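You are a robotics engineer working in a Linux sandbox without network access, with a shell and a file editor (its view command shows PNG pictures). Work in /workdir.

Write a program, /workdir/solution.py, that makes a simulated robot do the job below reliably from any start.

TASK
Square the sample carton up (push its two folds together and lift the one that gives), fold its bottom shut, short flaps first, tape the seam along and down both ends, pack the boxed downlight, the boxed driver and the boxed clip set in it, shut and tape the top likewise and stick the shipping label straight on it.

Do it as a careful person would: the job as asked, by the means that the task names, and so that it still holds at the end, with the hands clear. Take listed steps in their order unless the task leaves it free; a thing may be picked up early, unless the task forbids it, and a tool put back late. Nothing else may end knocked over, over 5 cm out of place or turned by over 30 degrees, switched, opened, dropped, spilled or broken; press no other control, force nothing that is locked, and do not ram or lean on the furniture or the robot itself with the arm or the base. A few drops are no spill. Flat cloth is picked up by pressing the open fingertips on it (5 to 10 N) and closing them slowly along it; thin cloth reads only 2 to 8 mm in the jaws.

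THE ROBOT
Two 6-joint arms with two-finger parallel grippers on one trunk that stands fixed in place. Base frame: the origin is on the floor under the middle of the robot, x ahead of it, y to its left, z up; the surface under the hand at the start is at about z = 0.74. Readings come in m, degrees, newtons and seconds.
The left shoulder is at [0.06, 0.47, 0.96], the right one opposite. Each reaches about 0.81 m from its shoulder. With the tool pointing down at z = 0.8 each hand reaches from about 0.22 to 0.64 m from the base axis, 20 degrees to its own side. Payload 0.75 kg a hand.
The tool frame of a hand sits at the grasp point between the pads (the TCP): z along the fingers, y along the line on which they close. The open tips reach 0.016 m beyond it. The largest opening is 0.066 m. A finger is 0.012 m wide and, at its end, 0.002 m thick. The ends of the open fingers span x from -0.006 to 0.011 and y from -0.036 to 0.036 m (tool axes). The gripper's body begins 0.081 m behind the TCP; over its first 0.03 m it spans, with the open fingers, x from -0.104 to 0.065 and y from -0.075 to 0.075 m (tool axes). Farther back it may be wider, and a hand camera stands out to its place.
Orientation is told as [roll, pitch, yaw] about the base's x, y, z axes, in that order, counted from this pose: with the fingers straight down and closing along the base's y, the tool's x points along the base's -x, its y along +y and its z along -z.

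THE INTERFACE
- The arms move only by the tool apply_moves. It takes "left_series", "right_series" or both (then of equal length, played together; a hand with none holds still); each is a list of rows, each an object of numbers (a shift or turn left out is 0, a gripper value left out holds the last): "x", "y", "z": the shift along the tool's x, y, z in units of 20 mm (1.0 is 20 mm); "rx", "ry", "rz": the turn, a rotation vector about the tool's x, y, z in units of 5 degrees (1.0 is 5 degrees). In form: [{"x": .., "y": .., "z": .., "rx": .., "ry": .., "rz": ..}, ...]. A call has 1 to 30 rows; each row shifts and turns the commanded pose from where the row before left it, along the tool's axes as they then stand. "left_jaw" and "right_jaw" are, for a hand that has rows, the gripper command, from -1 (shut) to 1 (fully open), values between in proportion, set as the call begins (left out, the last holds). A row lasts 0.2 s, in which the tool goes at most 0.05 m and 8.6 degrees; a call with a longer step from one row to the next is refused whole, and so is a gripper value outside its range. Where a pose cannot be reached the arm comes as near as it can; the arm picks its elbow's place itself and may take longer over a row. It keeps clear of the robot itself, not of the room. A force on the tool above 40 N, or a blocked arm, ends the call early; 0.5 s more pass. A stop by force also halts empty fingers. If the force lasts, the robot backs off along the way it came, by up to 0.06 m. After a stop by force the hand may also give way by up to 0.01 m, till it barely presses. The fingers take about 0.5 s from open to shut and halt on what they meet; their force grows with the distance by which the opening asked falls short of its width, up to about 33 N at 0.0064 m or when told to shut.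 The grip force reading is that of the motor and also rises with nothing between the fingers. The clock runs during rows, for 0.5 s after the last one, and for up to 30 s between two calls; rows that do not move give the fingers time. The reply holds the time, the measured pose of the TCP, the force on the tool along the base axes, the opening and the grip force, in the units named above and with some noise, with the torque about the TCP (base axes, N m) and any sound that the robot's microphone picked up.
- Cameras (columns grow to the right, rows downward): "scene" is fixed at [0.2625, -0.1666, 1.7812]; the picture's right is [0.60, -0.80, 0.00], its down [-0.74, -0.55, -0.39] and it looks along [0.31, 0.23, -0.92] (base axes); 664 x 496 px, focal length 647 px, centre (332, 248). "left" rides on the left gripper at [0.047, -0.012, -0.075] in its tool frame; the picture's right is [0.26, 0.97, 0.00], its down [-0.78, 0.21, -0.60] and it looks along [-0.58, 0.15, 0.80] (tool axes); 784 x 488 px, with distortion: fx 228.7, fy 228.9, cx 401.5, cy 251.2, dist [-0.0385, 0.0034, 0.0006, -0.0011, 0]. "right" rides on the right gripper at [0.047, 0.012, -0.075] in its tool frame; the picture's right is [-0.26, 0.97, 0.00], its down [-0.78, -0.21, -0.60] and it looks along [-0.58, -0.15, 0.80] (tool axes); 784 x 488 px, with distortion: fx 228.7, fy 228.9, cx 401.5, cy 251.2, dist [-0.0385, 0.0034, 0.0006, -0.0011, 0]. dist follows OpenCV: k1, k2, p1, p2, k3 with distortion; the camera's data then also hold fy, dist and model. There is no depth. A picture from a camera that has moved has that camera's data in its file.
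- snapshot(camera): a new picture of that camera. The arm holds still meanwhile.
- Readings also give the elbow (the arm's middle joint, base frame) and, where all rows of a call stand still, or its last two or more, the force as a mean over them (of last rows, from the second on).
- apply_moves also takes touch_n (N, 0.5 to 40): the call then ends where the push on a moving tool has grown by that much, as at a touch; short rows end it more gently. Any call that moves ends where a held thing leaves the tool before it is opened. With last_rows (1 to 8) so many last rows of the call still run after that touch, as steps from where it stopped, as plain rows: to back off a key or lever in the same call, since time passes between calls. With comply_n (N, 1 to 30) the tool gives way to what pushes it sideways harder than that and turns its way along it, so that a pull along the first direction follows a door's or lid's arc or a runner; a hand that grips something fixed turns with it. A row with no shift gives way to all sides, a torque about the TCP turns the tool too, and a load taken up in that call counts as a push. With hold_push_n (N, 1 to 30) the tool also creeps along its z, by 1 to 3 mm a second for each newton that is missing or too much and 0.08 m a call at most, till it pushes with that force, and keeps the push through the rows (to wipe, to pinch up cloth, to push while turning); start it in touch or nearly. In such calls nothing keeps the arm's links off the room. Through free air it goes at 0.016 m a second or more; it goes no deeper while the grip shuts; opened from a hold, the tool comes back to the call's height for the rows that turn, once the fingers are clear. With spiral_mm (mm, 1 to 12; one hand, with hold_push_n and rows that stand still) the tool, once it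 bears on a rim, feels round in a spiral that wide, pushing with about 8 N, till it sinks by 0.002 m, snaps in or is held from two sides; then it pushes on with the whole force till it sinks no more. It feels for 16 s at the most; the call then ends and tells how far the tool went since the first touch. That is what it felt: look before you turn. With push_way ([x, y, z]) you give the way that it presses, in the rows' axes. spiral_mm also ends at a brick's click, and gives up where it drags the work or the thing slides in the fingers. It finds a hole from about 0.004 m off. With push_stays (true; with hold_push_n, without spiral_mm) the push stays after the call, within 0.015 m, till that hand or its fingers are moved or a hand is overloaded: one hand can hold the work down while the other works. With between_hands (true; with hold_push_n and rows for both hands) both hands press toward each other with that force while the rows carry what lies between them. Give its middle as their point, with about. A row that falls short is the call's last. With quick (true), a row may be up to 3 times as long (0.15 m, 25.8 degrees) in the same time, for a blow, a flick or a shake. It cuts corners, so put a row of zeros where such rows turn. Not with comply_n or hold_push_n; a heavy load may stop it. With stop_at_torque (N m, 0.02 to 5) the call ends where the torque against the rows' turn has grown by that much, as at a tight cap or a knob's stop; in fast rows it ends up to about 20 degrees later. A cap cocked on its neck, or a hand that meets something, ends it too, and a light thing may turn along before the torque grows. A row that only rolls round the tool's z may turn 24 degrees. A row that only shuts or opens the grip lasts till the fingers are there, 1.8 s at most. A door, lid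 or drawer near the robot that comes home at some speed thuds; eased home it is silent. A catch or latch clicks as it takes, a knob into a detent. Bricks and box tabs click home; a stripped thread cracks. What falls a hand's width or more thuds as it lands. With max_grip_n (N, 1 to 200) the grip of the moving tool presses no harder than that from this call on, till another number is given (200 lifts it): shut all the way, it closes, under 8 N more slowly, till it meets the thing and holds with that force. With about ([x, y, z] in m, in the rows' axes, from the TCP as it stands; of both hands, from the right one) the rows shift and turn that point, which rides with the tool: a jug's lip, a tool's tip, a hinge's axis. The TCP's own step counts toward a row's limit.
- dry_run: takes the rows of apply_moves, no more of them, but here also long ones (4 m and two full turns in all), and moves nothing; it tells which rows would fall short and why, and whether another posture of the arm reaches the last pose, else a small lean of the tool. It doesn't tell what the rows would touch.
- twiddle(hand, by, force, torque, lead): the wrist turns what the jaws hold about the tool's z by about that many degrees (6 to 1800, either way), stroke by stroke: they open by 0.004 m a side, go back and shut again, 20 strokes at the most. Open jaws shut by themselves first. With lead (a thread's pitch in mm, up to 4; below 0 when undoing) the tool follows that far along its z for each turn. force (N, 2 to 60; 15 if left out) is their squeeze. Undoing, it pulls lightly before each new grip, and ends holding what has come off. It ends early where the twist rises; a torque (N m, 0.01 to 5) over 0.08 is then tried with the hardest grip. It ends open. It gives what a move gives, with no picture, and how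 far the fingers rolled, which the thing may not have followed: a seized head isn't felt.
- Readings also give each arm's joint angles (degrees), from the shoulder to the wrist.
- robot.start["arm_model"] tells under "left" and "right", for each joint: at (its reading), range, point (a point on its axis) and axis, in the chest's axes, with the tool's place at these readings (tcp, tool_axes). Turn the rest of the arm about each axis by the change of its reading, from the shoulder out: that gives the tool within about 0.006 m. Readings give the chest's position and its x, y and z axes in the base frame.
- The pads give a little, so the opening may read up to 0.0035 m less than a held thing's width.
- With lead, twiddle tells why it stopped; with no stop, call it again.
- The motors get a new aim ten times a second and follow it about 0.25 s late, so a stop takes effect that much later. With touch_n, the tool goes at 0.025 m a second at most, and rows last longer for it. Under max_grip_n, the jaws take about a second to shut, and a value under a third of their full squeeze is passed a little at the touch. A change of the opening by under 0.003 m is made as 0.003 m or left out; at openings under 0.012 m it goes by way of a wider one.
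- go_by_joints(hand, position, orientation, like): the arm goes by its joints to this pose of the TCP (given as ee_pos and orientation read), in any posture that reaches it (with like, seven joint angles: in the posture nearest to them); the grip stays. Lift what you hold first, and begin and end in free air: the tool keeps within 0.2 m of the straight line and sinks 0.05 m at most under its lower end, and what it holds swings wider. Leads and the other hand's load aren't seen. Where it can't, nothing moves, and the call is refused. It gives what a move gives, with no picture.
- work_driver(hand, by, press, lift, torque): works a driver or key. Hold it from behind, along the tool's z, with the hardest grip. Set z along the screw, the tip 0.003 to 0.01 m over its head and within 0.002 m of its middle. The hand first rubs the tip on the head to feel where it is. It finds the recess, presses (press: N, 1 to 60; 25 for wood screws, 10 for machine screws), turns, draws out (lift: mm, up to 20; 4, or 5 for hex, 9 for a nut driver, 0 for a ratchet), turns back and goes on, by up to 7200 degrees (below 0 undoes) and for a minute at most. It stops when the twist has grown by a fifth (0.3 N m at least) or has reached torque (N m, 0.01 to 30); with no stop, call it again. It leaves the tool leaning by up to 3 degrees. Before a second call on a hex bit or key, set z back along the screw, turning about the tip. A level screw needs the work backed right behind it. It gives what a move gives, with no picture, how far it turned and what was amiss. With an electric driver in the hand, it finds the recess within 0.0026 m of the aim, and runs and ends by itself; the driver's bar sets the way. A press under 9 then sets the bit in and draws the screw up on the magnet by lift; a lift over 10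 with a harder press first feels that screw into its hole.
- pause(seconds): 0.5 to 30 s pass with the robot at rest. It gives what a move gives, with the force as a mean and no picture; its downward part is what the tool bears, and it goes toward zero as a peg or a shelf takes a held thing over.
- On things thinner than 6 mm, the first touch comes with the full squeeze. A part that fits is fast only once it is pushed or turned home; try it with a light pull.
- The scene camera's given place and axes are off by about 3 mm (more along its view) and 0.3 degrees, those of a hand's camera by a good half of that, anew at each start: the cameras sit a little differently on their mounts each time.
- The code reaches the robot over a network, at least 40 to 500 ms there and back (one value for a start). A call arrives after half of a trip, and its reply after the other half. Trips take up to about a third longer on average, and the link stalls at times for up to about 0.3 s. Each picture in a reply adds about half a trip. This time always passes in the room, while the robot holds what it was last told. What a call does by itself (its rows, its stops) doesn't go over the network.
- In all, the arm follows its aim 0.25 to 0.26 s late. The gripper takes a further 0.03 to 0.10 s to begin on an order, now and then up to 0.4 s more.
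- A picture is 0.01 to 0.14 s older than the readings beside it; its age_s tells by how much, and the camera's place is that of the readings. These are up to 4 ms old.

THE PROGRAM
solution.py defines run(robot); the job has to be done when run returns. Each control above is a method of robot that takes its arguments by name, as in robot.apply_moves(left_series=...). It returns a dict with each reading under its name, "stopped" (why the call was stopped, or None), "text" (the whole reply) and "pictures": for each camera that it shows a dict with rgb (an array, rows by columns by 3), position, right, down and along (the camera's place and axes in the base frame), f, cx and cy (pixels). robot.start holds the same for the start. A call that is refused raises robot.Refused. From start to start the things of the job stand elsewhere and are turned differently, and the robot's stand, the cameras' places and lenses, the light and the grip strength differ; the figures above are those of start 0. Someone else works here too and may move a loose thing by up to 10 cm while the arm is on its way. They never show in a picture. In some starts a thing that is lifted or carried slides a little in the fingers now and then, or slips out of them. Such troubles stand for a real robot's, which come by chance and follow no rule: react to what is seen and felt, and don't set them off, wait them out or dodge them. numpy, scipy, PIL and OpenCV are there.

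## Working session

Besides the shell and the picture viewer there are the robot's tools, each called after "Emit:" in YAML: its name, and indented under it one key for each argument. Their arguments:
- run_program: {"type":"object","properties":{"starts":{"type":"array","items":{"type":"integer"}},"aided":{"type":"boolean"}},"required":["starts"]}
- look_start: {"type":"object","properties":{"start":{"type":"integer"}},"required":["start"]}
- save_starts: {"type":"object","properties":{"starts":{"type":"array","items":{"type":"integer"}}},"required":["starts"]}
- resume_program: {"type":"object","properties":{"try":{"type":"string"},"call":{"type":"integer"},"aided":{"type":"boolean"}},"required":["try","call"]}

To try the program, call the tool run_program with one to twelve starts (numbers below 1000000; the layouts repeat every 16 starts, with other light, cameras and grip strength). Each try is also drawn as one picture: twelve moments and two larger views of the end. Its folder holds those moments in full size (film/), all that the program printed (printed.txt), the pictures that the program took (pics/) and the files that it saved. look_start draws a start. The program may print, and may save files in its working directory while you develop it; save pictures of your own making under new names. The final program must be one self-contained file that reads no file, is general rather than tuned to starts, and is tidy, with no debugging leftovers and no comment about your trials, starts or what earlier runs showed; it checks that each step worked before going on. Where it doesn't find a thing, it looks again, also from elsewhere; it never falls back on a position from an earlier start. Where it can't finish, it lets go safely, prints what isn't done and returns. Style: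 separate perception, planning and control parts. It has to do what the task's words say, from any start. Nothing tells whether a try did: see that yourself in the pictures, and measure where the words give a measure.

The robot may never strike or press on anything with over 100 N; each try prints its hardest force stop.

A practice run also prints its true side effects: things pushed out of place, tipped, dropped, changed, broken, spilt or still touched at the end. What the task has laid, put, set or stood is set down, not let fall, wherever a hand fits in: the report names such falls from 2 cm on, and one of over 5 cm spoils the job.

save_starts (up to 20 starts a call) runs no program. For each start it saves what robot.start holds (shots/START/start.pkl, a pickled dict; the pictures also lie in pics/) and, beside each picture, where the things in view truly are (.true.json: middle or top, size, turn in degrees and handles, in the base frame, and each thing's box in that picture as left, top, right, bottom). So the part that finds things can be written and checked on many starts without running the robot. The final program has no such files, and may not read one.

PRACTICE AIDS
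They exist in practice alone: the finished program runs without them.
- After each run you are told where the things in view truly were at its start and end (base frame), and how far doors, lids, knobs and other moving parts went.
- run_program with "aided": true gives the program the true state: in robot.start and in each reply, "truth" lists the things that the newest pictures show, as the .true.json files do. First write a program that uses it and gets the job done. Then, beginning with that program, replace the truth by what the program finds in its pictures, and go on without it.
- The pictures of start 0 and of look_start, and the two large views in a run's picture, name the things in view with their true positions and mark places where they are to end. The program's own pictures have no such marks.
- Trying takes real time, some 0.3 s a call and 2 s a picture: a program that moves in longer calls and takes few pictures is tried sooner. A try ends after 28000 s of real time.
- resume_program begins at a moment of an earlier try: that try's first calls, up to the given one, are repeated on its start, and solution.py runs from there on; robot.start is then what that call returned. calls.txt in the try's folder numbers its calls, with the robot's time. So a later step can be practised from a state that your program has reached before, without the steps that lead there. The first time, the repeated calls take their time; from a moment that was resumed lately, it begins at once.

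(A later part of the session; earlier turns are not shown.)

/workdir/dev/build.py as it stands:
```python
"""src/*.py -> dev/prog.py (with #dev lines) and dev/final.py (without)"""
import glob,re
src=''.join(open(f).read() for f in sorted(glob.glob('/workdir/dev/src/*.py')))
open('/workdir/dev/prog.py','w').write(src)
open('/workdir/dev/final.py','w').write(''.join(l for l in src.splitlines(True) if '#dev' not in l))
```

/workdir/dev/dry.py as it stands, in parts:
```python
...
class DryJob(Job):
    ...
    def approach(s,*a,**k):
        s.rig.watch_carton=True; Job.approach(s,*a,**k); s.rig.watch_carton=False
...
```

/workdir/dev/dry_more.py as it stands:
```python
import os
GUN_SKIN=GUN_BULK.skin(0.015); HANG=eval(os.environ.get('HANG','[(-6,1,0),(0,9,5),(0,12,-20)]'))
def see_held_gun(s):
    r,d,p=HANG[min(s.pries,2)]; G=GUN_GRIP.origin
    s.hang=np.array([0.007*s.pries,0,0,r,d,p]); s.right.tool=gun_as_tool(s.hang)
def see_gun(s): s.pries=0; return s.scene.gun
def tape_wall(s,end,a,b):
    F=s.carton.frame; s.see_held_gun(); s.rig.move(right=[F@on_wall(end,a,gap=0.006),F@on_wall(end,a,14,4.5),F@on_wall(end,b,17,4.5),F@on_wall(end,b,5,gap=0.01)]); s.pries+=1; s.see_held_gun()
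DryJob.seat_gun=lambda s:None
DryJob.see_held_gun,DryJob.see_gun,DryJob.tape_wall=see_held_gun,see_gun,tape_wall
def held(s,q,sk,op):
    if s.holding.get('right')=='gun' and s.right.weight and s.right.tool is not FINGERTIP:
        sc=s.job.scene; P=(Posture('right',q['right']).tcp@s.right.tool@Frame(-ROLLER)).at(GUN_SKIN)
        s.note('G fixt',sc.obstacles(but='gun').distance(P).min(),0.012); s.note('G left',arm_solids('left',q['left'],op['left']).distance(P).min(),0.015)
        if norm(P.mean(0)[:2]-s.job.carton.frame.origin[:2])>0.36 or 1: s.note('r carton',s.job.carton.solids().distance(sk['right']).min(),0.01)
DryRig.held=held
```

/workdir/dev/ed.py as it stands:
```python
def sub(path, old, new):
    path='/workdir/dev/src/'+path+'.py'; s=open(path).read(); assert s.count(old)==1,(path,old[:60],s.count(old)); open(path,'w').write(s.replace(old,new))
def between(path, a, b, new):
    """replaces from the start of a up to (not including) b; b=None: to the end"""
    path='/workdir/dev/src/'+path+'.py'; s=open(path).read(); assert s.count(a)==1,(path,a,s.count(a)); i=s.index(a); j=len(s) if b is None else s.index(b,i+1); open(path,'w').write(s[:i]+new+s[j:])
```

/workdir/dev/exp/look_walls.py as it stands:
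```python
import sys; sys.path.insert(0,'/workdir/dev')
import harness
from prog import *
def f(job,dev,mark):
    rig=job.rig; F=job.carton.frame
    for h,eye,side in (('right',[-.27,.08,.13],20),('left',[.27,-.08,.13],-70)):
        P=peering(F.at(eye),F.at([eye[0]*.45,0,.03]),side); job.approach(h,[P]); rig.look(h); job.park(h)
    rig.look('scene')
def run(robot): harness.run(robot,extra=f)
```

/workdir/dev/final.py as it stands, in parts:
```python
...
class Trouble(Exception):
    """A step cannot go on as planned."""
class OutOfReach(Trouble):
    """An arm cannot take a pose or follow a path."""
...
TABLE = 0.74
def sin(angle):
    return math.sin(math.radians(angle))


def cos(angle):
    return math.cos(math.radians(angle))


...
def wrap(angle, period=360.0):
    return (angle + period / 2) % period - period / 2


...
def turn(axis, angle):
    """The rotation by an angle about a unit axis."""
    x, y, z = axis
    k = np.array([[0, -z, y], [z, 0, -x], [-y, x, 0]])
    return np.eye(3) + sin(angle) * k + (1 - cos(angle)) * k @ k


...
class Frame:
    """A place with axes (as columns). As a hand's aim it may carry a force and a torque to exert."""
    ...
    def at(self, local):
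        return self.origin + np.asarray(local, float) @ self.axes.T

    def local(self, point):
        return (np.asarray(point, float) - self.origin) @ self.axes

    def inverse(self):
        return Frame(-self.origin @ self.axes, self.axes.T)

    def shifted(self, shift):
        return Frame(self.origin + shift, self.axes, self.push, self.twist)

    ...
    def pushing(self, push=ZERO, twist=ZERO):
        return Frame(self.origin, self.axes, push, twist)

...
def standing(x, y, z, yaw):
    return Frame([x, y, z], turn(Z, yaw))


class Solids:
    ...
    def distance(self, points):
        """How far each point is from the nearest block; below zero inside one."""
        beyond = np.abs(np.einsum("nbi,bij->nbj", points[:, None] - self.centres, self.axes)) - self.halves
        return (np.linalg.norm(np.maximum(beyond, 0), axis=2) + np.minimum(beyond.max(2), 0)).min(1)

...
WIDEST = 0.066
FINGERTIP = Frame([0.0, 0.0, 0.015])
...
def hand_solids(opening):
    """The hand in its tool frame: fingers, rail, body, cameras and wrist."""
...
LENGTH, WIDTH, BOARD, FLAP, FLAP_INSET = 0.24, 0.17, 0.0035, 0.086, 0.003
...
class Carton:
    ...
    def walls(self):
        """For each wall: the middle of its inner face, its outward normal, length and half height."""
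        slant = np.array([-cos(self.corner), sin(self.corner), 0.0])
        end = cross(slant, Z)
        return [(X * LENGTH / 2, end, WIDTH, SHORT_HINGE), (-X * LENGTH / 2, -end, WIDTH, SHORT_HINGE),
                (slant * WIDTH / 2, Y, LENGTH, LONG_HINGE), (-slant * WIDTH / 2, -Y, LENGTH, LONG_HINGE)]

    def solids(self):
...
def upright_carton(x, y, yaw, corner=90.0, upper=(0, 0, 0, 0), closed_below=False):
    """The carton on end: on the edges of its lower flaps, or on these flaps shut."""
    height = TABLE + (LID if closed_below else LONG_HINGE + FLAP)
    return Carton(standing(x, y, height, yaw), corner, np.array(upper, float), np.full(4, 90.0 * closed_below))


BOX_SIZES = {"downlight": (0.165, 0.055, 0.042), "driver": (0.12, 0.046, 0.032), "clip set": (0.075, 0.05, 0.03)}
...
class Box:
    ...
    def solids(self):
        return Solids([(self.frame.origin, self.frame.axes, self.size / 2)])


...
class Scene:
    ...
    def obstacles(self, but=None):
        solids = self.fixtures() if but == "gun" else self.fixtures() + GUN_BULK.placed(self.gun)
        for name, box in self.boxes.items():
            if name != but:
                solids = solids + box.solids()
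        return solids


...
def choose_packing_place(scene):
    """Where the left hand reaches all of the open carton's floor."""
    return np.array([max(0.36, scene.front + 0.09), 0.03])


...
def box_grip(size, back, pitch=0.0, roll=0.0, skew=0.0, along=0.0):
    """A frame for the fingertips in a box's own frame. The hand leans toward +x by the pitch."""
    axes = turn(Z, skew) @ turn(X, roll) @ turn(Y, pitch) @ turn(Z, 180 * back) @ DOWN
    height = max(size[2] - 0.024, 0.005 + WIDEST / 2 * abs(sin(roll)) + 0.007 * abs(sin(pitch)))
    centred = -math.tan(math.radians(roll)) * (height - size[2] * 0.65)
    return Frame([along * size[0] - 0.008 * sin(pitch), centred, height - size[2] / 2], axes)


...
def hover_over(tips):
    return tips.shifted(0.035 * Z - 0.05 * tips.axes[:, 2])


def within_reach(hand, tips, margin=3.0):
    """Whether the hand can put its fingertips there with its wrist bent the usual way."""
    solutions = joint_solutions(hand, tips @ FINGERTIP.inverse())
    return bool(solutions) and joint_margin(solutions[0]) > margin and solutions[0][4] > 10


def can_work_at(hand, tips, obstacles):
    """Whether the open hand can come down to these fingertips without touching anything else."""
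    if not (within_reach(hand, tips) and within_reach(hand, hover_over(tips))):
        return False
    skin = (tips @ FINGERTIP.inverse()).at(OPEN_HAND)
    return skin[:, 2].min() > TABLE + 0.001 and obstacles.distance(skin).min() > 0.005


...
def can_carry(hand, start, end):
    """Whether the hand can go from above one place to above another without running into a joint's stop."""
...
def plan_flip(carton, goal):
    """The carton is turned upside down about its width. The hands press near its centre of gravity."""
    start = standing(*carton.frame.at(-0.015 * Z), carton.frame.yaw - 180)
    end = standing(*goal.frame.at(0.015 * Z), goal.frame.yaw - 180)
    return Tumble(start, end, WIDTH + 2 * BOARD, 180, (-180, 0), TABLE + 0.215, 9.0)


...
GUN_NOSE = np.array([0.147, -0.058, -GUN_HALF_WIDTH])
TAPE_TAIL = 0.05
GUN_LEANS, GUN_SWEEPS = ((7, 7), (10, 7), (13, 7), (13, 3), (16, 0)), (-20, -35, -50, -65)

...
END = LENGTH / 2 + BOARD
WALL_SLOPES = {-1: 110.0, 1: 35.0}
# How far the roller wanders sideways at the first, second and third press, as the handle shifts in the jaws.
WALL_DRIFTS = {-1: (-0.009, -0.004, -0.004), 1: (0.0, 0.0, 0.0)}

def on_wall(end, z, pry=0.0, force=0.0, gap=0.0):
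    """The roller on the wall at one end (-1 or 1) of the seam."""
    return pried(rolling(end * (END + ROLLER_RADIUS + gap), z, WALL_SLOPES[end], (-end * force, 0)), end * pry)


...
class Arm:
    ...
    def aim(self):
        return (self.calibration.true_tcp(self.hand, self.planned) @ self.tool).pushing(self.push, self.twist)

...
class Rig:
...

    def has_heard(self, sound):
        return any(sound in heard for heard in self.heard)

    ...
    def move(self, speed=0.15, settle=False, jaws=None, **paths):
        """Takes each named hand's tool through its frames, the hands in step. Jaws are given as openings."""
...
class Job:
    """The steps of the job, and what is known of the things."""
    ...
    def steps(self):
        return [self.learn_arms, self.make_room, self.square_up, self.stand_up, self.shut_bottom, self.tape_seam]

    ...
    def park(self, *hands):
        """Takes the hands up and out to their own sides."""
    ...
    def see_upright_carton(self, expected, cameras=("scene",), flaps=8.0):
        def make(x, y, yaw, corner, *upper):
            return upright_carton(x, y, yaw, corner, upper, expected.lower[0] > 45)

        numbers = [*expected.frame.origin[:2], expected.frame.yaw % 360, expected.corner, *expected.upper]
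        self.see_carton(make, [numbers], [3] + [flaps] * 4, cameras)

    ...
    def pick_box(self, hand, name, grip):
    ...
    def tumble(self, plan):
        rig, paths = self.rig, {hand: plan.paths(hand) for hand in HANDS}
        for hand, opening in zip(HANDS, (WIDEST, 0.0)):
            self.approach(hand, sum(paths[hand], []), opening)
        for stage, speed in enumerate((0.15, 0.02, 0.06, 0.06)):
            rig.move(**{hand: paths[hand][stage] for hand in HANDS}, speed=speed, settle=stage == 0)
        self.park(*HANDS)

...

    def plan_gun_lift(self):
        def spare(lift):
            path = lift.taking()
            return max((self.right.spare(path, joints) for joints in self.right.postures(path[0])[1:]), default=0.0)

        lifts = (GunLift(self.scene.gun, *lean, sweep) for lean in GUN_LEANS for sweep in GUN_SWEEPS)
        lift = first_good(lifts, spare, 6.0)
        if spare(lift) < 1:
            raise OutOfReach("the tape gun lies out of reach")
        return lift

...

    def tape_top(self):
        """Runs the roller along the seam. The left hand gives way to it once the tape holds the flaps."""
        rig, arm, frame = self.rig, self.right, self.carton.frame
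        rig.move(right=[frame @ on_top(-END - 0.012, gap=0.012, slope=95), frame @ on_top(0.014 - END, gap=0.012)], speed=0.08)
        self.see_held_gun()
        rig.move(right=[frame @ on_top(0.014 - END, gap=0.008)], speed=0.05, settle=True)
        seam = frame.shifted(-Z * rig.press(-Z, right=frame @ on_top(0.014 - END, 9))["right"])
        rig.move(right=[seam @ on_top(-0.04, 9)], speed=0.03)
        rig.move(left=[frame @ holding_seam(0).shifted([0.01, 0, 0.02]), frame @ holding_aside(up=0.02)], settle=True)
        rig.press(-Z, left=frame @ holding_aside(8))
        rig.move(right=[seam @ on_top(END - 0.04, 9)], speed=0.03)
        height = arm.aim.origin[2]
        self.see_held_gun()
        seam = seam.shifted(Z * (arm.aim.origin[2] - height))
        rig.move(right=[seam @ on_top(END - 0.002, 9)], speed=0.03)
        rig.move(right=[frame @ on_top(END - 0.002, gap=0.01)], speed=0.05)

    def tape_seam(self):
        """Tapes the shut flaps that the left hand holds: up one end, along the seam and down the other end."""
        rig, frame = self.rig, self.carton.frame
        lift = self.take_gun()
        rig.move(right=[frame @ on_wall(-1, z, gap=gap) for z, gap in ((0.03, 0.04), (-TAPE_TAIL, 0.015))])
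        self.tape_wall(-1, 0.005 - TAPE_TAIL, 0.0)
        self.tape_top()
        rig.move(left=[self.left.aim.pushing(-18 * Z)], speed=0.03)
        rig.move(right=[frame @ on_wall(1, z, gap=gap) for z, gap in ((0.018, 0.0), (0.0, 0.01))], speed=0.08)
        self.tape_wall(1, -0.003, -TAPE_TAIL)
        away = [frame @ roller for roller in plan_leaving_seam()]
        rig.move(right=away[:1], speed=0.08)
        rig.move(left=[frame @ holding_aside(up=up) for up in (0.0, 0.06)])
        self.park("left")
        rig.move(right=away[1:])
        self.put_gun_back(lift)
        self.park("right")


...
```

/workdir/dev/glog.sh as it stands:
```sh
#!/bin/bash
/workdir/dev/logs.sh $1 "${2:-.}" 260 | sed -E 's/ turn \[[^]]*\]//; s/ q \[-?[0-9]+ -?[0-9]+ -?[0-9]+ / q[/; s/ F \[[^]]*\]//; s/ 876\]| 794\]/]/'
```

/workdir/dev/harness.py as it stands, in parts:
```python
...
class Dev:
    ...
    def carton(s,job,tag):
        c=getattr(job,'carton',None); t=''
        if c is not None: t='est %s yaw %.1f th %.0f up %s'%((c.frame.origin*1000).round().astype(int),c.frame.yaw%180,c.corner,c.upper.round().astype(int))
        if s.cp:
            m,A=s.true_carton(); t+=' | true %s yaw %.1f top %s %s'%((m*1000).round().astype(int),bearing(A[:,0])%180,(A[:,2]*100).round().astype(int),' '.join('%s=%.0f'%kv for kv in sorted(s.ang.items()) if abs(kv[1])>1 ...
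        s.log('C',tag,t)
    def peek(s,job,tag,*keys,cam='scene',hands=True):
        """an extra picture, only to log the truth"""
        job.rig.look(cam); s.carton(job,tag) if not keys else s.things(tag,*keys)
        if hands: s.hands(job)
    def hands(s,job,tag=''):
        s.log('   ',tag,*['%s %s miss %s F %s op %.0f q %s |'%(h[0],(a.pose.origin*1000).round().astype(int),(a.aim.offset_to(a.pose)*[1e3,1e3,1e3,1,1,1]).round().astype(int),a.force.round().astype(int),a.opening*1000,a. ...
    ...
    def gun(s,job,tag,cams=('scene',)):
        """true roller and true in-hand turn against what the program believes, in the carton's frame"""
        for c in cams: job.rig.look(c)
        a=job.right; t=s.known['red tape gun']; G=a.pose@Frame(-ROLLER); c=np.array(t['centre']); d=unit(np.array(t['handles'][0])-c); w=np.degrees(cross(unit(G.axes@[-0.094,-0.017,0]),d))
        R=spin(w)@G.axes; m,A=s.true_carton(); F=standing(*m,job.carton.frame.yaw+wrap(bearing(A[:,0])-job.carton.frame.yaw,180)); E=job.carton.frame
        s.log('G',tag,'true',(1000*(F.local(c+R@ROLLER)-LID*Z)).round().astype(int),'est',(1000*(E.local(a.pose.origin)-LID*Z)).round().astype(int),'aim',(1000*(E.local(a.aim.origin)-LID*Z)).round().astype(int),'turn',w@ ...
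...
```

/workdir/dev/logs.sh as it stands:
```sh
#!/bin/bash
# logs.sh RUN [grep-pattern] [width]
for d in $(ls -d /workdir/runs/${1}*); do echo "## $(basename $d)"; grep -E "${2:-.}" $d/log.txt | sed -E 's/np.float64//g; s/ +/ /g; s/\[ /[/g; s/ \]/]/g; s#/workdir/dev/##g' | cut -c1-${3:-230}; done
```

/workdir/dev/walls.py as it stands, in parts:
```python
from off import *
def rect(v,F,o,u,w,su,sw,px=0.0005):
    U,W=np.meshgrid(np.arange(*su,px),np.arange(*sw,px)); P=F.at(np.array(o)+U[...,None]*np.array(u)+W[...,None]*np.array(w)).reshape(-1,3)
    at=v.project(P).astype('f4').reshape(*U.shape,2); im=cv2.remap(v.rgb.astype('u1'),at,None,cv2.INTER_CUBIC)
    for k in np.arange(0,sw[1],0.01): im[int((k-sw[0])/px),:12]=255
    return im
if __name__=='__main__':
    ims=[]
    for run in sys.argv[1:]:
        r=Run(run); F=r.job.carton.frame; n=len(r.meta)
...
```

View /workdir/pics/m.png

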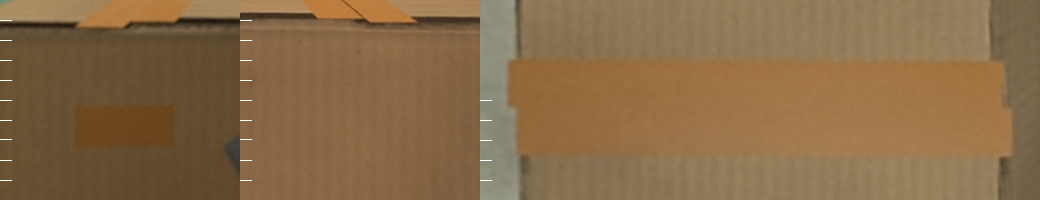

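```bash
cd /workdir && cat > /tmp/e.py <<'EOF'
from ed import *
between('60_job','    def tape_wall(','    def tape_top(','''    def tape_wall(self, end):
        """Runs the roller along an end wall, and presses harder wherever the tape is not heard to unroll."""
        rig, stops = self.rig, WALL_STOPS[end]
        for drift in WALL_DRIFTS[end]:
            self.see_held_gun()
            frame, pry = self.carton.frame @ Frame(-drift * Y), 9
            rig.move(right=[frame @ on_wall(end, stops[0], gap=0.008)], speed=0.05, settle=True)
            DEV.gun(self, "ready")  #dev
            rig.heard.clear()
            rig.move(right=[frame @ on_wall(end, stops[0], 0, 4.5)], speed=0.04)
            for count, z in enumerate(stops, 1):
                for pry in range(pry, 25, 3):
                    rig.move(right=[frame @ on_wall(end, z, pry, 4.5)] * 2, speed=0.03)
                    DEV.gun(self, "z %.0f pry %d" % (z * 1000, pry))  #dev
                    if rig.times_heard("rip") >= count:
                        break
                if not rig.times_heard("rip"):
                    break
                pry = max(pry, 15)
            rig.move(right=[frame @ on_wall(end, z, pry / 3, gap=0.01)], speed=0.05)
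            self.see_held_gun()
            if rig.times_heard("rip"):
                return
        raise Trouble("the tape does not take")

''')
sub('60_job','self.tape_wall(-1, 0.005 - TAPE_TAIL, 0.0)','self.tape_wall(-1)')
sub('60_job','self.tape_wall(1, -0.003, -TAPE_TAIL)','self.tape_wall(1)')
sub('60_job','(-TAPE_TAIL, 0.015)','(-0.045, 0.015)')
sub('47_plan_tape','TAPE_TAIL = 0.05\n','')
sub('47_plan_tape','WALL_SLOPES = {-1: 110.0, 1: 35.0}\n','WALL_SLOPES = {-1: 110.0, 1: 35.0}\nWALL_STOPS = {-1: (-0.047, -0.028, -0.008), 1: (-0.012, -0.032, -0.053)}\n')
sub('50_control','''    def has_heard(self, sound):
        return any(sound in heard for heard in self.heard)''','''    def times_heard(self, sound):
        return sum(heard.count(sound) for heard in self.heard)''')
EOF
./py /tmp/e.py && python3 dev/build.py && sed -i 's/^def tape_wall(s,end,a,b):/def tape_wall(s,end):\n    a,b=WALL_STOPS[end][::2]/' dev/dry_more.py
```

```text
(no output)
```

Emit:
resume_program:
  try: "064_start11"
  call: 237
  aided: true

```text
start 11: the program ran to its end; ended at 792 s after 157 calls; force stops 0; side effects: none; picture: runs/073_start11/film.png
truly, at the start (base frame, m): sample carton middle [0.378, 0.009, 0.742], turned -102.0 degrees; boxed downlight middle [0.495, 0.324, 0.761], turned -60.0 degrees; sample carton inside top [0.334, 0.018, 0.828], turned -102.0 degrees; boxed driver middle [0.305, 0.422, 0.756], turned 6.0 degrees; boxed clip set middle [0.321, 0.292, 0.755], turned -37.0 degrees; shipping label middle [0.66, -0.255, 0.815], turned -91.0 degrees; sample carton back wall middle [0.343, -0.158, 0.752], turned to 178.0 degrees (shut 90.0, open 0.0); sample carton back bottom flap middle [0.251, -0.138, 0.752], turned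 to 0.0 degrees (shut 90.0, open 0.0); sample carton left wall middle [0.385, 0.043, 0.749], turned to 2.0 degrees (shut 90.0, open 0.0); sample carton back top flap middle [0.434, -0.177, 0.752], turned to 0.0 degrees (shut 90.0, open 0.0); sample carton front bottom flap middle [0.286, 0.028, 0.742], turned to 0.0 degrees (shut 90.0, open 0.0); sample carton left bottom flap middle [0.297, 0.062, 0.749], turned to 0.0 degrees (shut 90.0, open 0.0); sample carton front top flap middle [0.469, -0.011, 0.742], turned to 0.0 degrees (shut 90.0, open 0.0); sample carton left top flap middle [0.473, 0.024, 0.749], turned to 0.0 degrees (shut 90.0, open 0.0); leaflet middle [0.727, 0.136, 0.873], turned -86.0 degrees; red tape gun middle [0.428, -0.428, 0.769], turned -16.0 degrees
truly, at the end (base frame, m): sample carton middle [0.342, -0.118, 0.876], turned -28.0 degrees; boxed downlight middle [0.495, 0.324, 0.761], turned -60.0 degrees; sample carton inside top [0.383, -0.042, 0.921], turned -28.0 degrees; boxed driver middle [0.305, 0.422, 0.756], turned 6.0 degrees; boxed clip set middle [0.318, 0.339, 0.755], turned 0.0 degrees; shipping label middle [0.66, -0.255, 0.815], turned -91.0 degrees; red tape gun middle [0.424, -0.414, 0.769], turned -5.0 degrees
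truly, parts that move: sample carton back wall turns from 90 (shut) to 0 (open) degrees: 178 at the start, 91.6 to 178 on the way, 91.7 at the end; sample carton back bottom flap turns from 90 (shut) to 0 (open) degrees: 0 at the start, 0 to 90.4 on the way, 90.4 at the end; sample carton left wall turns from 90 (shut) to 0 (open) degrees: 2 at the start, 2 to 88.4 on the way, 88.3 at the end; sample carton back top flap turns from 90 (shut) to 0 (open) degrees: 0 at the start, -2.3 to 0 on the way, -1.1 at the end; sample carton front bottom flap turns from 90 (shut) to 0 (open) degrees: 0 at the start, 0 to 90.4 on the way, 90.3 at the end; sample carton left bottom flap turns from 90 (shut) to 0 (open) degrees: 0 at the start, 0 to 93.6 on the way, 93.5 at the end; sample carton front top flap turns from 90 (shut) to 0 (open) degrees: 0 at the start, 0 to 1.6 on the way, 1.6 at the end; sample carton left top flap turns from 90 (shut) to 0 (open) degrees: 0 at the start, 0 to 0 on the way, -0 at the end
```

```bash
cd /workdir && dev/glog.sh 073 | tail -n +6 | sed -E 's/ box.*//'; ./py dev/walls.py 073
```

```text
252/581 in hand [0.2 1.2 -1.2 -6.6 0.6 -0.3] 130 220
256/588 in hand [4.1 -0.8 -0. -2. 3.5 -0.1] 167 260
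262/596 G ready true [-137 6 -48] est [-141 9 -49] aim [-143 9 -47] tw 0.00 op 21.8
266/601 G z -47 pry 9 true [-135 2 -56] est [-106 8 -33] aim [-109 9 -29] tw -0.63 op 24.5
269/604 G z -47 pry 12 true [-134 2 -56] est [-100 9 -26] aim [-102 9 -23] tw -0.68 op 25.0
272/607 G z -47 pry 15 true [-135 2 -56] est [-94 9 -19] aim [-94 9 -16] tw -0.75 op 25.9
273/608 HEARD rip
275/610 G z -47 pry 18 true [-134 0 -53] est [-89 10 -11] aim [-87 9 -8] tw -0.85 op 26.8
276/612 HEARD rip
278/613 G z -28 pry 18 true [-133 1 -38] est [-88 10 4] aim [-87 9 11] tw -0.81 op 26.8
281/616 G z -8 pry 18 true [-134 3 -21] est [-88 10 23] aim [-87 9 31] tw -0.70 op 26.8
282/618 HEARD rip
284/619 G z -8 pry 21 true [-133 0 -17] est [-84 10 31] aim [-81 9 39] tw -0.95 op 27.5
288/623 in hand [11.8 -0.2 -1. 0.4 10.3 6.] 123 255
292/630 in hand [13.2 -1.8 -0.7 0.3 13. 0.5] 129 230
297/637 G over top true [-111 -8 20] est [-110 0 20] aim [-109 0 19] tw 0.12 op 21.8
298/639 HEARD rip
301/642 G on top true [-113 -7 10] est [-113 1 10] aim [-110 0 10] tw 0.09 op 21.8
302/645 HEARD rip, rip
304/646 G third true [-45 -5 10] est [-46 3 10] aim [-40 0 10] tw -0.04 op 21.8
310/658 C left off est [394 -37] yaw 152.1 th 91 up [90 90 90 90] | true [385 -42 876] yaw 151.9 top [0 0 -100] bb=90 fb=90 lb=94 rb=94 th=88
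313/666 HEARD rip, rip, rip
316/668 in hand [12.7 -1.7 -0.8 0.3 12.6 0.1] 139 267
317/668 G near end true [76 -1 10] est [79 5 11] aim [85 1 10] tw -0.04 op 21.8
318/674 HEARD rip
320/675 G end true [110 -4 9] est [114 0 12] aim [122 0 10] tw -0.13 op 21.8
326/682 in hand [12.6 -0.4 -0.4 1.9 12.2 -0.9] 123 250
330/690 G ready true [139 -8 -11] est [142 0 -12] aim [142 0 -12] tw 0.42 op 21.8
334/696 G z -12 pry 9 true [134 -4 -26] est [108 2 11] aim [114 0 11] tw 0.83 op 24.8
337/698 G z -12 pry 12 true [135 -2 -26] est [104 2 18] aim [109 0 20] tw 1.00 op 25.6
340/702 G z -12 pry 15 true [135 -5 -24] est [101 1 26] aim [103 0 28] tw 1.12 op 26.5
341/703 HEARD rip
343/704 G z -12 pry 18 true [135 -5 -22] est [99 1 36] aim [98 0 37] tw 1.04 op 27.4
344/706 HEARD rip
346/708 G z -32 pry 18 true [133 -6 -39] est [100 -1 18] aim [98 0 17] tw 0.96 op 27.4
347/710 HEARD rip
349/711 G z -53 pry 18 true [135 -5 -62] est [100 1 -4] aim [98 0 -4] tw 0.95 op 27.4
353/715 in hand [16.3 -3.9 -0.7 5.1 12.5 -19.9] 122 222
354/720 HEARD snap
356/722 G away true [163 -9 56] est [163 0 56] aim [164 0 60] tw 0.32 op 27.4
363/733 in hand [17.1 -2.8 0.3 3.9 9. -10.] 143 233
364/733 G back true [-117 169 65] est [-116 173 67] aim [-115 172 69] tw 0.34 op 23.2
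364/733 lay 7 -20 1.0 9.34728724666033
369/746 T down red tape gun [431 -417 778] yaw -5.0 tilt 7
369/746 r [367 -424 752] miss [5 1 2 0 -1 0] op 22 q[-166 -35 -2] |
374/753 T laid red tape gun [424 -414 769] yaw -5.0 tilt 0
377/760 === MARK before end
394/792 END real 176 s
```

View /workdir/pics/m.png

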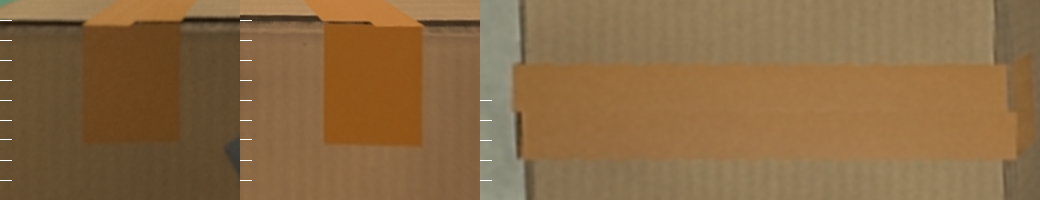

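```bash
cd /workdir && cat > /tmp/e.py <<'EOF'
from ed import *
sub('47_plan_tape','WALL_STOPS = {-1: (-0.047, -0.028, -0.008), 1: (-0.012, -0.032, -0.053)}','WALL_STOPS = {-1: (-0.042, -0.023, -0.003), 1: (-0.008, -0.027, -0.048)}')
sub('60_job','''            rig.move(right=[frame @ on_wall(end, stops[0], gap=0.008)], speed=0.05, settle=True)''','''            z = min(stops[0], -0.012)
            rig.move(right=[frame @ on_wall(end, z, gap=0.008)], speed=0.05, settle=True)''')
sub('60_job','on_wall(end, stops[0], 0, 4.5)','on_wall(end, z, 0, 4.5)')
EOF
./py /tmp/e.py && python3 dev/build.py; cat dev/src/44_plan_carton.py; cat dev/src/42_plan_room.py
```

```text
# ======================================================================================
# Planning: squaring the carton up and turning it over
# ======================================================================================

SEAM = 152.0
OVERBENT = 135.0
STRADDLE = 0.05


def at_fold(y, z, lean, push=(0, 0)):
    """Fingertips in a lying carton's ground frame, leaning to the right, pushing along y and z."""
    return Frame([0, y, z], turn(X, lean) @ DOWN, [0, *push])


def raised_fold(corner):
    """The y and z of the crease that rises as the carton opens."""
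    return -LENGTH / 2 - WIDTH * cos(corner), BOARD + WIDTH * sin(corner)


def beside_fold(corner, force):
    """The shut right fingertips beside the rising fold, which bears on the finger's flank."""
    y, z = raised_fold(corner)
    depth, lean = np.interp(corner, (20, 40, 60, 80), (0.002, 0.006, 0.011, 0.014)), np.interp(corner, (20, 60), (8, 0))
    y -= BOARD * sin(corner) + 0.002 + depth * math.tan(math.radians(20 - lean))
    return at_fold(y, z + BOARD - depth, lean, (force, 0))


def astride_fold(corner, clear, push=(0, 0)):
    """The open right fingertips astride the raised fold: one on the end wall, one this far above the top."""
    y, z = raised_fold(corner)
    lean = min(45, 90 - corner / 2)
    drop = STRADDLE * sin(lean) - BOARD - clear
    inward = min(drop - 1.4 * BOARD, (drop * cos(corner) - BOARD) / sin(corner))
    return at_fold(y + inward + STRADDLE / 2 * cos(lean), z - drop + STRADDLE / 2 * sin(lean), lean, push)


def stopper(corner, force, gap=0.0):
    """The left fingertips planted on the table at the fold that stays down, leaning away from the rising wall."""
    return at_fold(LENGTH / 2 + 0.004 + gap, 0.001, np.interp(corner, (30, 70), (-29, -43)), (-force, -4))


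def plan_opening():
    """Both hands' paths, in the ground frame, that push the folds together and lift the one that gives."""
    left, right = LENGTH / 2 + 0.003, -LENGTH / 2 - WIDTH - 0.003
    near = [(at_fold(left + 0.012, z, -29), at_fold(right - 0.012, z, 8)) for z in (0.16, 0.02)]
    near.append((at_fold(left + 0.008, 0.005, -29), at_fold(right - 0.008, 0.006, 8)))
    lift = [(at_fold(left, 0.003, -29, (-1, 0)), at_fold(right, 0.005, 8, (1, 0))),
            (stopper(0, 3), at_fold(right, 0.005, 8, (3, 0))),
            (stopper(0, 8), at_fold(right, 0.005, 8, (8, 0))),
            (stopper(0, 11), at_fold(right + 0.002, 0.04, 8, (11, 1))),
            (stopper(0, 23), at_fold(right + 0.002, 0.04, 8, (23, 2)))]
    lift += [(stopper(corner, force), beside_fold(corner, force))
             for corner, force in ((20, 18), (30, 12), (40, 9), (50, 8), (60, 7), (70, 6), (82, 4))]
    lower = [(stopper(corner, 1), beside_fold(corner, 0)) for corner in (70, 60, 50, 40, 30, 20)]
    return near, lift, lower + [(at_fold(left + 0.02, z, -29), at_fold(right - 0.005, z + 0.06, 8)) for z in (0.01, 0.12)]


def plan_straddling(corner):
    """Both hands' paths that take the half open carton by its raised fold and bring it up to square."""
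    aside = astride_fold(corner, 0.013).shifted(-0.045 * Y)
    near = [(stopper(corner, 0, 0.012).pushing().shifted(Z * up), aside.shifted(Z * rise))
            for up, rise in ((0.2, 0.12), (0.006, 0.0))]
    lift = [(stopper(corner, 0, 0.002), astride_fold(corner, 0.013))]
    return near, lift + [(stopper(c, 3), astride_fold(c, 0.008, (3.5, 1))) for c in np.linspace(corner + 3, 87, 7)]


def plan_overbend():
    """The right hand's path that bends the carton past square, and the one that lets it come back.

    It presses down while it pushes, so that the table holds the carton once the left hand has left.
    """
    there = [astride_fold(corner, 0, push) for corner, push in (
        (95, (3, -13)), (103, (2, -11)), (111, (1, -9)), (119, (1, -8)), (127, (1, -7)), (OVERBENT, (3, -11)))]
    back = [astride_fold(corner, 0, (0, -1)) for corner in (127, 119, 111, 103, 95)]
    away = astride_fold(84, 0.012)
    return there, back + [away, away.shifted(0.03 * (Z - Y)), away.shifted(0.12 * Z - 0.05 * Y)]


@dataclass
class Tumble:
    """Turning the carton over between two hands that press on opposite walls.

    The grips are given in a level frame whose y runs along the axis, toward the left hand. The left
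    hand's open fingers turn the carton; the right hand's shut ones are a pivot.
    """
    start: Frame
    end: Frame
    span: float
    angle: float
    rolls: tuple
    lift: float
    force: float

    def pose(self, hand, where, share, lean, gap=0.0, force=0.0):
        s = SIDE[hand]
        roll = self.rolls[0] + share * self.angle if hand == "left" else self.rolls[1]
        axes = turn(X, s * lean) @ turn(Y, roll) @ axes_along(-s * Y, -Z)
        return where @ Frame(s * (self.span / 2 + gap) * Y, axes, -s * force * Y)

    def paths(self, hand):
        """The way in, the squeeze, the turn in the air, and the way out."""
        high = [frame.shifted(Z * (self.lift - frame.origin[2])) for frame in (self.start, self.end)]
        way_in = [self.pose(hand, self.start.shifted(Z * (1.06 - self.start.origin[2])), 0, 7, 0.07),
                  self.pose(hand, self.start, 0, 7, 0.04), self.pose(hand, self.start, 0, 7, 0.012)]
        squeeze = [self.pose(hand, self.start, 0, 7, 0, force) for force in (0.0, self.force)]
        turning = [self.pose(hand, high[0].blend(high[1], share), share, 0, 0, self.force)
                   for share in np.linspace(0, 1, 13)]
        turning += [self.pose(hand, self.end.shifted(Z * up), 1, 7, 0, self.force) for up in (0.012, 0.0)]
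        way_out = [self.pose(hand, self.end, 1, 7, gap) for gap in (0.0, 0.04)]
        way_out.append(self.pose(hand, self.end.shifted(Z * (1.06 - self.end.origin[2])), 1, 7, 0.09))
        return way_in, squeeze, turning, way_out


def plan_standing_up(carton, work):
    """The lying carton's near end goes up. The hands press on its end walls, a little above their middle."""
    above = 0.04
    start = standing(*carton.frame.at(above * Y), carton.frame.yaw - 90)
    end = standing(work[0] + above, work[1], TABLE + LONG_HINGE + FLAP, 0)
    return Tumble(start, end, LENGTH + 2 * BOARD, 90, (-90, 15), TABLE + 0.2, 13.0)


def plan_flip(carton, goal):
    """The carton is turned upside down about its width. The hands press near its centre of gravity."""
    start = standing(*carton.frame.at(-0.015 * Z), carton.frame.yaw - 180)
    end = standing(*goal.frame.at(0.015 * Z), goal.frame.yaw - 180)
    return Tumble(start, end, WIDTH + 2 * BOARD, 180, (-180, 0), TABLE + 0.215, 9.0)


# ======================================================================================
# Planning: room on the table, and grips on the boxes
# ======================================================================================

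OPEN_HAND = hand_solids(WIDEST).skin(0.015)
SLAB = Solids([block([-0.2, -0.7, 0.0], [0.17, 0.7, 0.835])])


@dataclass
class Scene:
    """What is known of the table and of the things beside the carton."""
    front: float
    left: float
    leaflet: Frame
    label: Frame
    gun: Frame
    boxes: dict

    def fixtures(self):
        return SLAB + LEAFLET.placed(self.leaflet) + (FEEDER + LABEL).placed(self.label)

    def obstacles(self, but=None):
        solids = self.fixtures() if but == "gun" else self.fixtures() + GUN_BULK.placed(self.gun)
        for name, box in self.boxes.items():
            if name != but:
                solids = solids + box.solids()
        return solids


def choose_work_place(scene):
    """Where both arms can work on the upright carton, clear of the table's edge and of the feeder."""
    x = max(0.385, scene.front + 0.13)
    feeder = (FEEDER + LABEL).placed(scene.label)
    for y in np.arange(-0.04, 0.021, 0.01):
        if feeder.distance(np.array([[x, y, TABLE + 0.07]]) - 0.15 * level(SEAM))[0] > 0.04:
            break
    return np.array([x, y])


def choose_flat_place(scene, work):
    """Where the flat carton is to lie, with room for a hand between its right fold and the tape gun."""
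    gun = GUN_BULK.placed(scene.gun)
    for y in np.arange(-0.09, 0.1, 0.01):
        place = np.array([work[0], y, 90.0])
        skin = flat_carton(*place).solids().skin(0.04)
        fold = np.array([[work[0], y - (LENGTH + WIDTH) / 2, TABLE + 0.03]])
        if gun.distance(fold)[0] > 0.065 and (gun + scene.fixtures()).distance(skin).min() > 0.015:
            break
    return place


def plan_slide(scene, start, goal):
    """Places (x, y, yaw) by way of which the flat carton slides to its goal and touches the least."""
    obstacles, body = scene.obstacles(), flat_carton(0, 0, 0).solids().skin(0.04)

    def course(aside, turned):
        via = np.r_[(start[:2] + goal[:2]) / 2 + aside, start[2] + turned * (goal[2] - start[2])]
        return [a + (b - a) * share for a, b in ((start, via), (via, goal)) for share in np.linspace(0.2, 1, 5)]

    def merit(choice):
        room = [obstacles.distance(standing(*p[:2], 0, p[2]).at(body)).min() for p in course(*choice)]
        return np.minimum(room, 0.015).sum() - 0.02 * norm(choice[0]) - 0.001 * abs(choice[1] - 0.5)

    asides = [np.array(aside) for aside in itertools.product((0, -0.03), (0, 0.03, 0.06))]
    return course(*max(itertools.product(asides, (0.5, 0.0, 1.0)), key=merit))


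def choose_packing_place(scene):
    """Where the left hand reaches all of the open carton's floor."""
    return np.array([max(0.36, scene.front + 0.09), 0.03])


def work_zone(scene, flat_places):
    """The space low over the table that the carton and the left hand need."""
    work, packing = choose_work_place(scene), choose_packing_place(scene)
    blocks = disc(*work, 0.19, TABLE, TABLE + 0.1)
    blocks += [(np.r_[place[:2], TABLE], turn(Z, place[2]), [0.215, 0.145, 0.1]) for place in flat_places]
    for (x, y), wide, far in ((packing, 0.15, 0.13), (packing, 0.04, 0.26), (flat_places[-1][:2], 0.05, 0.35)):
        blocks.append(block([x - wide, y, TABLE], [x + wide, y + far, TABLE + 0.1]))
    return Solids(blocks)


def box_grip(size, back, pitch=0.0, roll=0.0, skew=0.0, along=0.0):
    """A frame for the fingertips in a box's own frame. The hand leans toward +x by the pitch."""
    axes = turn(Z, skew) @ turn(X, roll) @ turn(Y, pitch) @ turn(Z, 180 * back) @ DOWN
    height = max(size[2] - 0.024, 0.005 + WIDEST / 2 * abs(sin(roll)) + 0.007 * abs(sin(pitch)))
    centred = -math.tan(math.radians(roll)) * (height - size[2] * 0.65)
    return Frame([along * size[0] - 0.008 * sin(pitch), centred, height - size[2] / 2], axes)


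def grip_choices(size):
    """Grips on a box that leave the open fingers some room, the plainest first."""
    choices = itertools.product((False, True), (0, 15, -15, 30, -30, 42, -42), (0, 10, -10, 20, -20),
                                (0, 12, -12, 24, -24), (0, 0.15, -0.15, 0.3, -0.3))
    for back, pitch, roll, skew, along in sorted(choices, key=lambda c: np.abs(c[1:]) @ [1, 3, 2, 150]):
        span = (size[1] * cos(roll) + 0.014 * abs(sin(skew))) / cos(skew) + (size[2] - 0.01) * abs(sin(roll))
        if span < WIDEST - 0.004:
            yield box_grip(size, back, pitch, roll, skew, along)


def hover_over(tips):
    return tips.shifted(0.035 * Z - 0.05 * tips.axes[:, 2])


def within_reach(hand, tips, margin=3.0):
    """Whether the hand can put its fingertips there with its wrist bent the usual way."""
    solutions = joint_solutions(hand, tips @ FINGERTIP.inverse())
    return bool(solutions) and joint_margin(solutions[0]) > margin and solutions[0][4] > 10


def can_work_at(hand, tips, obstacles):
    """Whether the open hand can come down to these fingertips without touching anything else."""
    if not (within_reach(hand, tips) and within_reach(hand, hover_over(tips))):
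        return False
    skin = (tips @ FINGERTIP.inverse()).at(OPEN_HAND)
    return skin[:, 2].min() > TABLE + 0.001 and obstacles.distance(skin).min() > 0.005


def is_handy(box, obstacles):
    """Whether the left hand can take the box from straight above."""
    return any(can_work_at("left", box.frame @ box_grip(box.size, back), obstacles) for back in (False, True))


def storage_places(scene, name, zone):
    """Handy places for a box outside the work zone with room for fingers beside it, the nearest first."""
    box, obstacles = scene.boxes[name], scene.obstacles(but=name)
    spots = itertools.product(np.arange(0.24, 0.62, 0.02), np.arange(0.22, 0.47, 0.02), (0, 150, 120, 90, 30))
    for x, y, yaw in sorted(spots, key=lambda s: norm(box.frame.origin[:2] - s[:2]) + 0.0005 * abs(wrap(s[2], 180))):
        spot = lying_box(box.size, x, y, box.frame.yaw + wrap(yaw - box.frame.yaw, 180))
        skin = spot.solids().skin(0.03)
        if (skin[:, 0].min() > scene.front + 0.015 and skin[:, 1].max() < scene.left - 0.012
                and zone.distance(skin).min() > 0.008 and obstacles.distance(skin).min() > 0.03
                and is_handy(spot, obstacles)):
            yield spot


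def plan_transfer(hand, box, spots, obstacles):
    """A grip with which the hand can take the box, and the first of the spots where it can then set it."""
    grips = (grip for grip in grip_choices(box.size) if can_work_at(hand, box.frame @ grip, obstacles))
    grips = list(itertools.islice(grips, 6))
    for spot in itertools.islice(spots, 40) if grips else ():
        for grip in grips:
            end = spot.frame @ aligned(grip)
            if can_work_at(hand, end, obstacles) and can_carry(hand, box.frame @ grip, end):
                return grip, spot
    return None


def aligned(grip):
    """A grip as it is once the jaws have closed and have turned the box square to themselves."""
    across = grip.axes[:, 1] * math.copysign(1, grip.axes[1, 1])
    return Frame(grip.origin * [1, 0, 1], spin(np.degrees(cross(across, Y))) @ grip.axes)


def plan_drawing_in(box, obstacles):
    """For a box too far off to grip: one finger of the open left hand on its top, and where to draw it."""
    toward = unit((shoulder("left") - box.frame.origin) * [1, 1, 0])
    for lean, back in itertools.product((10, 15, 20, 25), (0, 180)):
        axes = turn(Z, bearing(toward) - 90) @ turn(X, -lean) @ turn(Z, back) @ DOWN
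        finger = box.frame.at(Z * box.size[2] / 2)
        tips = Frame(finger + WIDEST / 2 * (toward * cos(lean) - Z * sin(lean)), axes, -7 * Z)
        if can_work_at("left", tips, obstacles):
            return tips, 0.07 * toward
    return None


def can_carry(hand, start, end):
    """Whether the hand can go from above one place to above another without running into a joint's stop."""
    path = [hover_over(tips) @ FINGERTIP.inverse() for tips in (start, end)]
    try:
        trace(hand, joint_solutions(hand, path[0])[0], densify([path], 0.05, 12)[0], 2.5)
    except OutOfReach:
        return False
    return True
```

```bash
cd /workdir && cat > dev/src/48_plan_packing.py <<'EOF'


# ======================================================================================
# Planning: packing. The hand is nearly as wide as the carton, so it leans to keep its body in the middle.
# ======================================================================================

BERTHS = {"downlight": (0.0, -0.036, -20), "driver": (-0.045, 0.026, 12), "clip set": (0.063, 0.028, 13)}


def berth(carton, name, turned=0):
    """The frame of a box as it is set down on the carton's floor, tilted with the hand."""
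    x, y, tilt = BERTHS[name]
    _, width, height = BOX_SIZES[name]
    floor = standing(*carton.frame.origin[:2], TABLE + 2 * BOARD, wrap(carton.frame.yaw, 180))
    return floor @ Frame([x, y, (width * abs(sin(tilt)) + height * cos(tilt)) / 2], turn(X, tilt) @ turn(Z, turned))


def over_carton(tips):
    return tips.shifted(Z * (TABLE + 0.235 - tips.origin[2]))


def plan_packing(box, name, carton, obstacles):
    """The grip on a box, and its turn in the carton, that leave the left hand the most room in there."""
    walls, skin = carton.solids(), hand_solids(box.size[1] + 0.008).skin(0.015)

    def room(choice):
        tips = berth(carton, name, choice[1]) @ choice[0]
        body = (tips @ FINGERTIP.inverse()).at(skin)
        ends = carton.frame.local(body[body[:, 2] < TABLE + 0.2])[:, 0]
        return min(LENGTH / 2 - np.abs(ends).max(), 0.018) + min(walls.distance(body).min(), 0.002)

    choices = [(box_grip(box.size, back, pitch), turned)
               for pitch in (0, 7, -7, 14, -14, 21, -21, 28, -28) for back in (False, True) for turned in (0, 180)]
    for grip, turned in sorted(choices, key=lambda choice: -round(room(choice), 3)):
        start, end = box.frame @ grip, berth(carton, name, turned) @ grip
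        if (room((grip, turned)) > 0.008 and can_work_at("left", start, obstacles) and within_reach("left", end)
                and can_carry("left", [hover_over(start), over_carton(hover_over(start)), over_carton(end), end])):
            return grip, turned
    raise OutOfReach(f"the {name} cannot be taken so that it goes into the carton")
EOF
cat > /tmp/e.py <<'EOF'
from ed import *
sub('42_plan_room','''def can_carry(hand, start, end):
    """Whether the hand can go from above one place to above another without running into a joint's stop."""
    path = [hover_over(tips) @ FINGERTIP.inverse() for tips in (start, end)]
''','''def can_carry(hand, path):
    """Whether the fingertips can follow a path without running a joint into its stop."""
    path = [tips @ FINGERTIP.inverse() for tips in path]
''')
sub('42_plan_room','can_carry(hand, box.frame @ grip, end)','can_carry(hand, [hover_over(box.frame @ grip), hover_over(end)])')
sub('60_job','self.shut_bottom, self.tape_seam]','self.shut_bottom, self.tape_seam,\n                self.turn_over, self.pack]')
sub('60_job','    def plan_gun_lift(self):','''    def turn_over(self):
        self.see_upright_carton(self.carton, flaps=2.0)
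        goal = upright_carton(*choose_packing_place(self.scene), 180, closed_below=True)
        self.tumble(plan_flip(self.carton, goal))
        self.see_upright_carton(goal, flaps=3.0)

    def pack(self):
        for name in BOX_SIZES:
            self.pack_box(name)

    def pack_box(self, name):
        rig, box = self.rig, self.scene.boxes[name]
        grip, turned = plan_packing(box, name, self.carton, self.scene.obstacles(but=name) + self.carton.solids())
        self.pick_box("left", name, grip)
        rig.move(left=[over_carton(self.left.aim)])
        self.see_upright_carton(self.carton, flaps=3.0)
        tips = berth(self.carton, name, turned) @ grip
        rig.move(left=[over_carton(tips)], settle=True)
        DEV.hands(self, "over")  #dev
        rig.move(left=[tips.shifted(0.125 * Z)], speed=0.06, settle=True)
        DEV.peek(self, "entering")  #dev
        rig.move(left=[tips.shifted(0.012 * Z)], speed=0.06)
        rig.move(left=[tips], speed=0.03)
        DEV.peek(self, "in")  #dev
        rig.grip("left", min(box.size[1] + 0.01, WIDEST))
        rig.move(left=[over_carton(tips)], speed=0.06)
        del self.scene.boxes[name]
        DEV.peek(self, "packed", name, hands=False)  #dev

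    def plan_gun_lift(self):''')
EOF
./py /tmp/e.py && python3 dev/build.py && cat >> dev/dry_more.py <<'EOF'
_pack=Job.pack_box
def pack_box(s,name):
    s.rig.watch_carton=True; _ap=s.approach; s.approach=lambda *a,**k:Job.approach(s,*a,**k); _pack(s,name); s.rig.watch_carton=False; del s.approach
DryJob.pack_box=pack_box
FROM=os.environ.get('SKIP')
if FROM: DryJob.tape_seam=lambda s:(s.rig.move(left=[s.left.aim.pushing().shifted(0.06*Z)]),s.park('left'))
EOF
time SKIP=1 ./py dev/dry.py all turn_over,pack
```

```text
0 work [418. -40.] l:dow l:dri l:cli 484s/10s 
    pack: l carton -1 (pack_box:2080)
1 work [385. -40.] l:dri l:cli 431s/8s 
    FAIL pack: the clip set cannot be taken so that it goes into the carton ['pack:2066', 'pack_box:20', 'pack_box:2070'] []
    pack: l carton 1 (pack_box:2079)
2 work [385. -40.] l:dow l:cli r:dri l:dri 471s/9s 
    turn_over: l downlight 2 (tumble:1998)
    FAIL pack: the clip set cannot be taken so that it goes into the carton ['pack:2066', 'pack_box:20', 'pack_box:2070'] []
    pack: l carton 1 (pack_box:2079)
3 work [385. -40.] l:dri 426s/8s 
    FAIL pack: the clip set cannot be taken so that it goes into the carton ['pack:2066', 'pack_box:20', 'pack_box:2070'] []
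    pack: l carton 1 (pack_box:2079)
4 work [385. -40.] l:dri 398s/7s 
    turn_over: l downlight -20 (tumble:1998)
    FAIL pack: the driver cannot be taken so that it goes into the carton ['pack:2066', 'pack_box:20', 'pack_box:2070'] []
5 work [385. -20.] l:dow 449s/8s 
    turn_over: l downlight 1 (tumble:1998), r gun -3 (tumble:1998)
    pack: l carton -1 (pack_box:2083)
6 work [385. -40.] l:dri l:cli 466s/7s 
    turn_over: l downlight -16 (tumble:1998)
    pack: l carton -1 (pack_box:2080), l fixt 8 (pick_box:1917)
7 work [385. -40.] l:dow l:dri l:cli 480s/6s 
    turn_over: l downlight -20 (tumble:1998)
    pack: l fixt 5 (pick_box:1917), l carton -1 (pack_box:2080)
8 work [385. -40.] l:dri 449s/6s 
    pack: l carton -1 (pack_box:2083)
9 work [385. -40.] l:dow l:cli 438s/8s 
    turn_over: l downlight -20 (tumble:1998)
    FAIL pack: the clip set cannot be taken so that it goes into the carton ['pack:2066', 'pack_box:20', 'pack_box:2070'] []
    pack: l carton 1 (pack_box:2079)
10 work [385. -40.] l:dow l:dri 456s/8s 
    pack: l carton -1 (pack_box:2079)
11 work [385. -40.] l:cli 446s/8s 
    turn_over: l downlight 5 (tumble:1998)
    pack: l carton -1 (pack_box:2080), l fixt 8 (pick_box:1917)
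12 work [418. -40.] l:dri l:dow 467s/9s 
    turn_over: l driver -14 (tumble:1998)
    pack: l carton -1 (pack_box:2080)
13 work [385. -40.] l:dri l:cli 438s/7s 
    turn_over: l downlight -20 (tumble:1998)
    FAIL pack: the clip set cannot be taken so that it goes into the carton ['pack:2066', 'pack_box:20', 'pack_box:2070'] []
    pack: l carton 1 (pack_box:2079)
14 work [385. -40.] l:dow l:dri 435s/8s 
    turn_over: l downlight -20 (tumble:1998)
    FAIL pack: the left arm's joints cannot follow at [0.49 0.39 0.99]: [  11.   11.   89.   -1.   73. -175.] ['pack:2066', 'pack_box:20', 'pack_box:2075'] []
15 work [385. -40.] l:dri l:cli 461s/8s 
    pack: l carton -1 (pack_box:2083), l fixt 10 (pick_box:1917)
real	2m4.433s
user	2m2.445s
sys	0m0.878s
```

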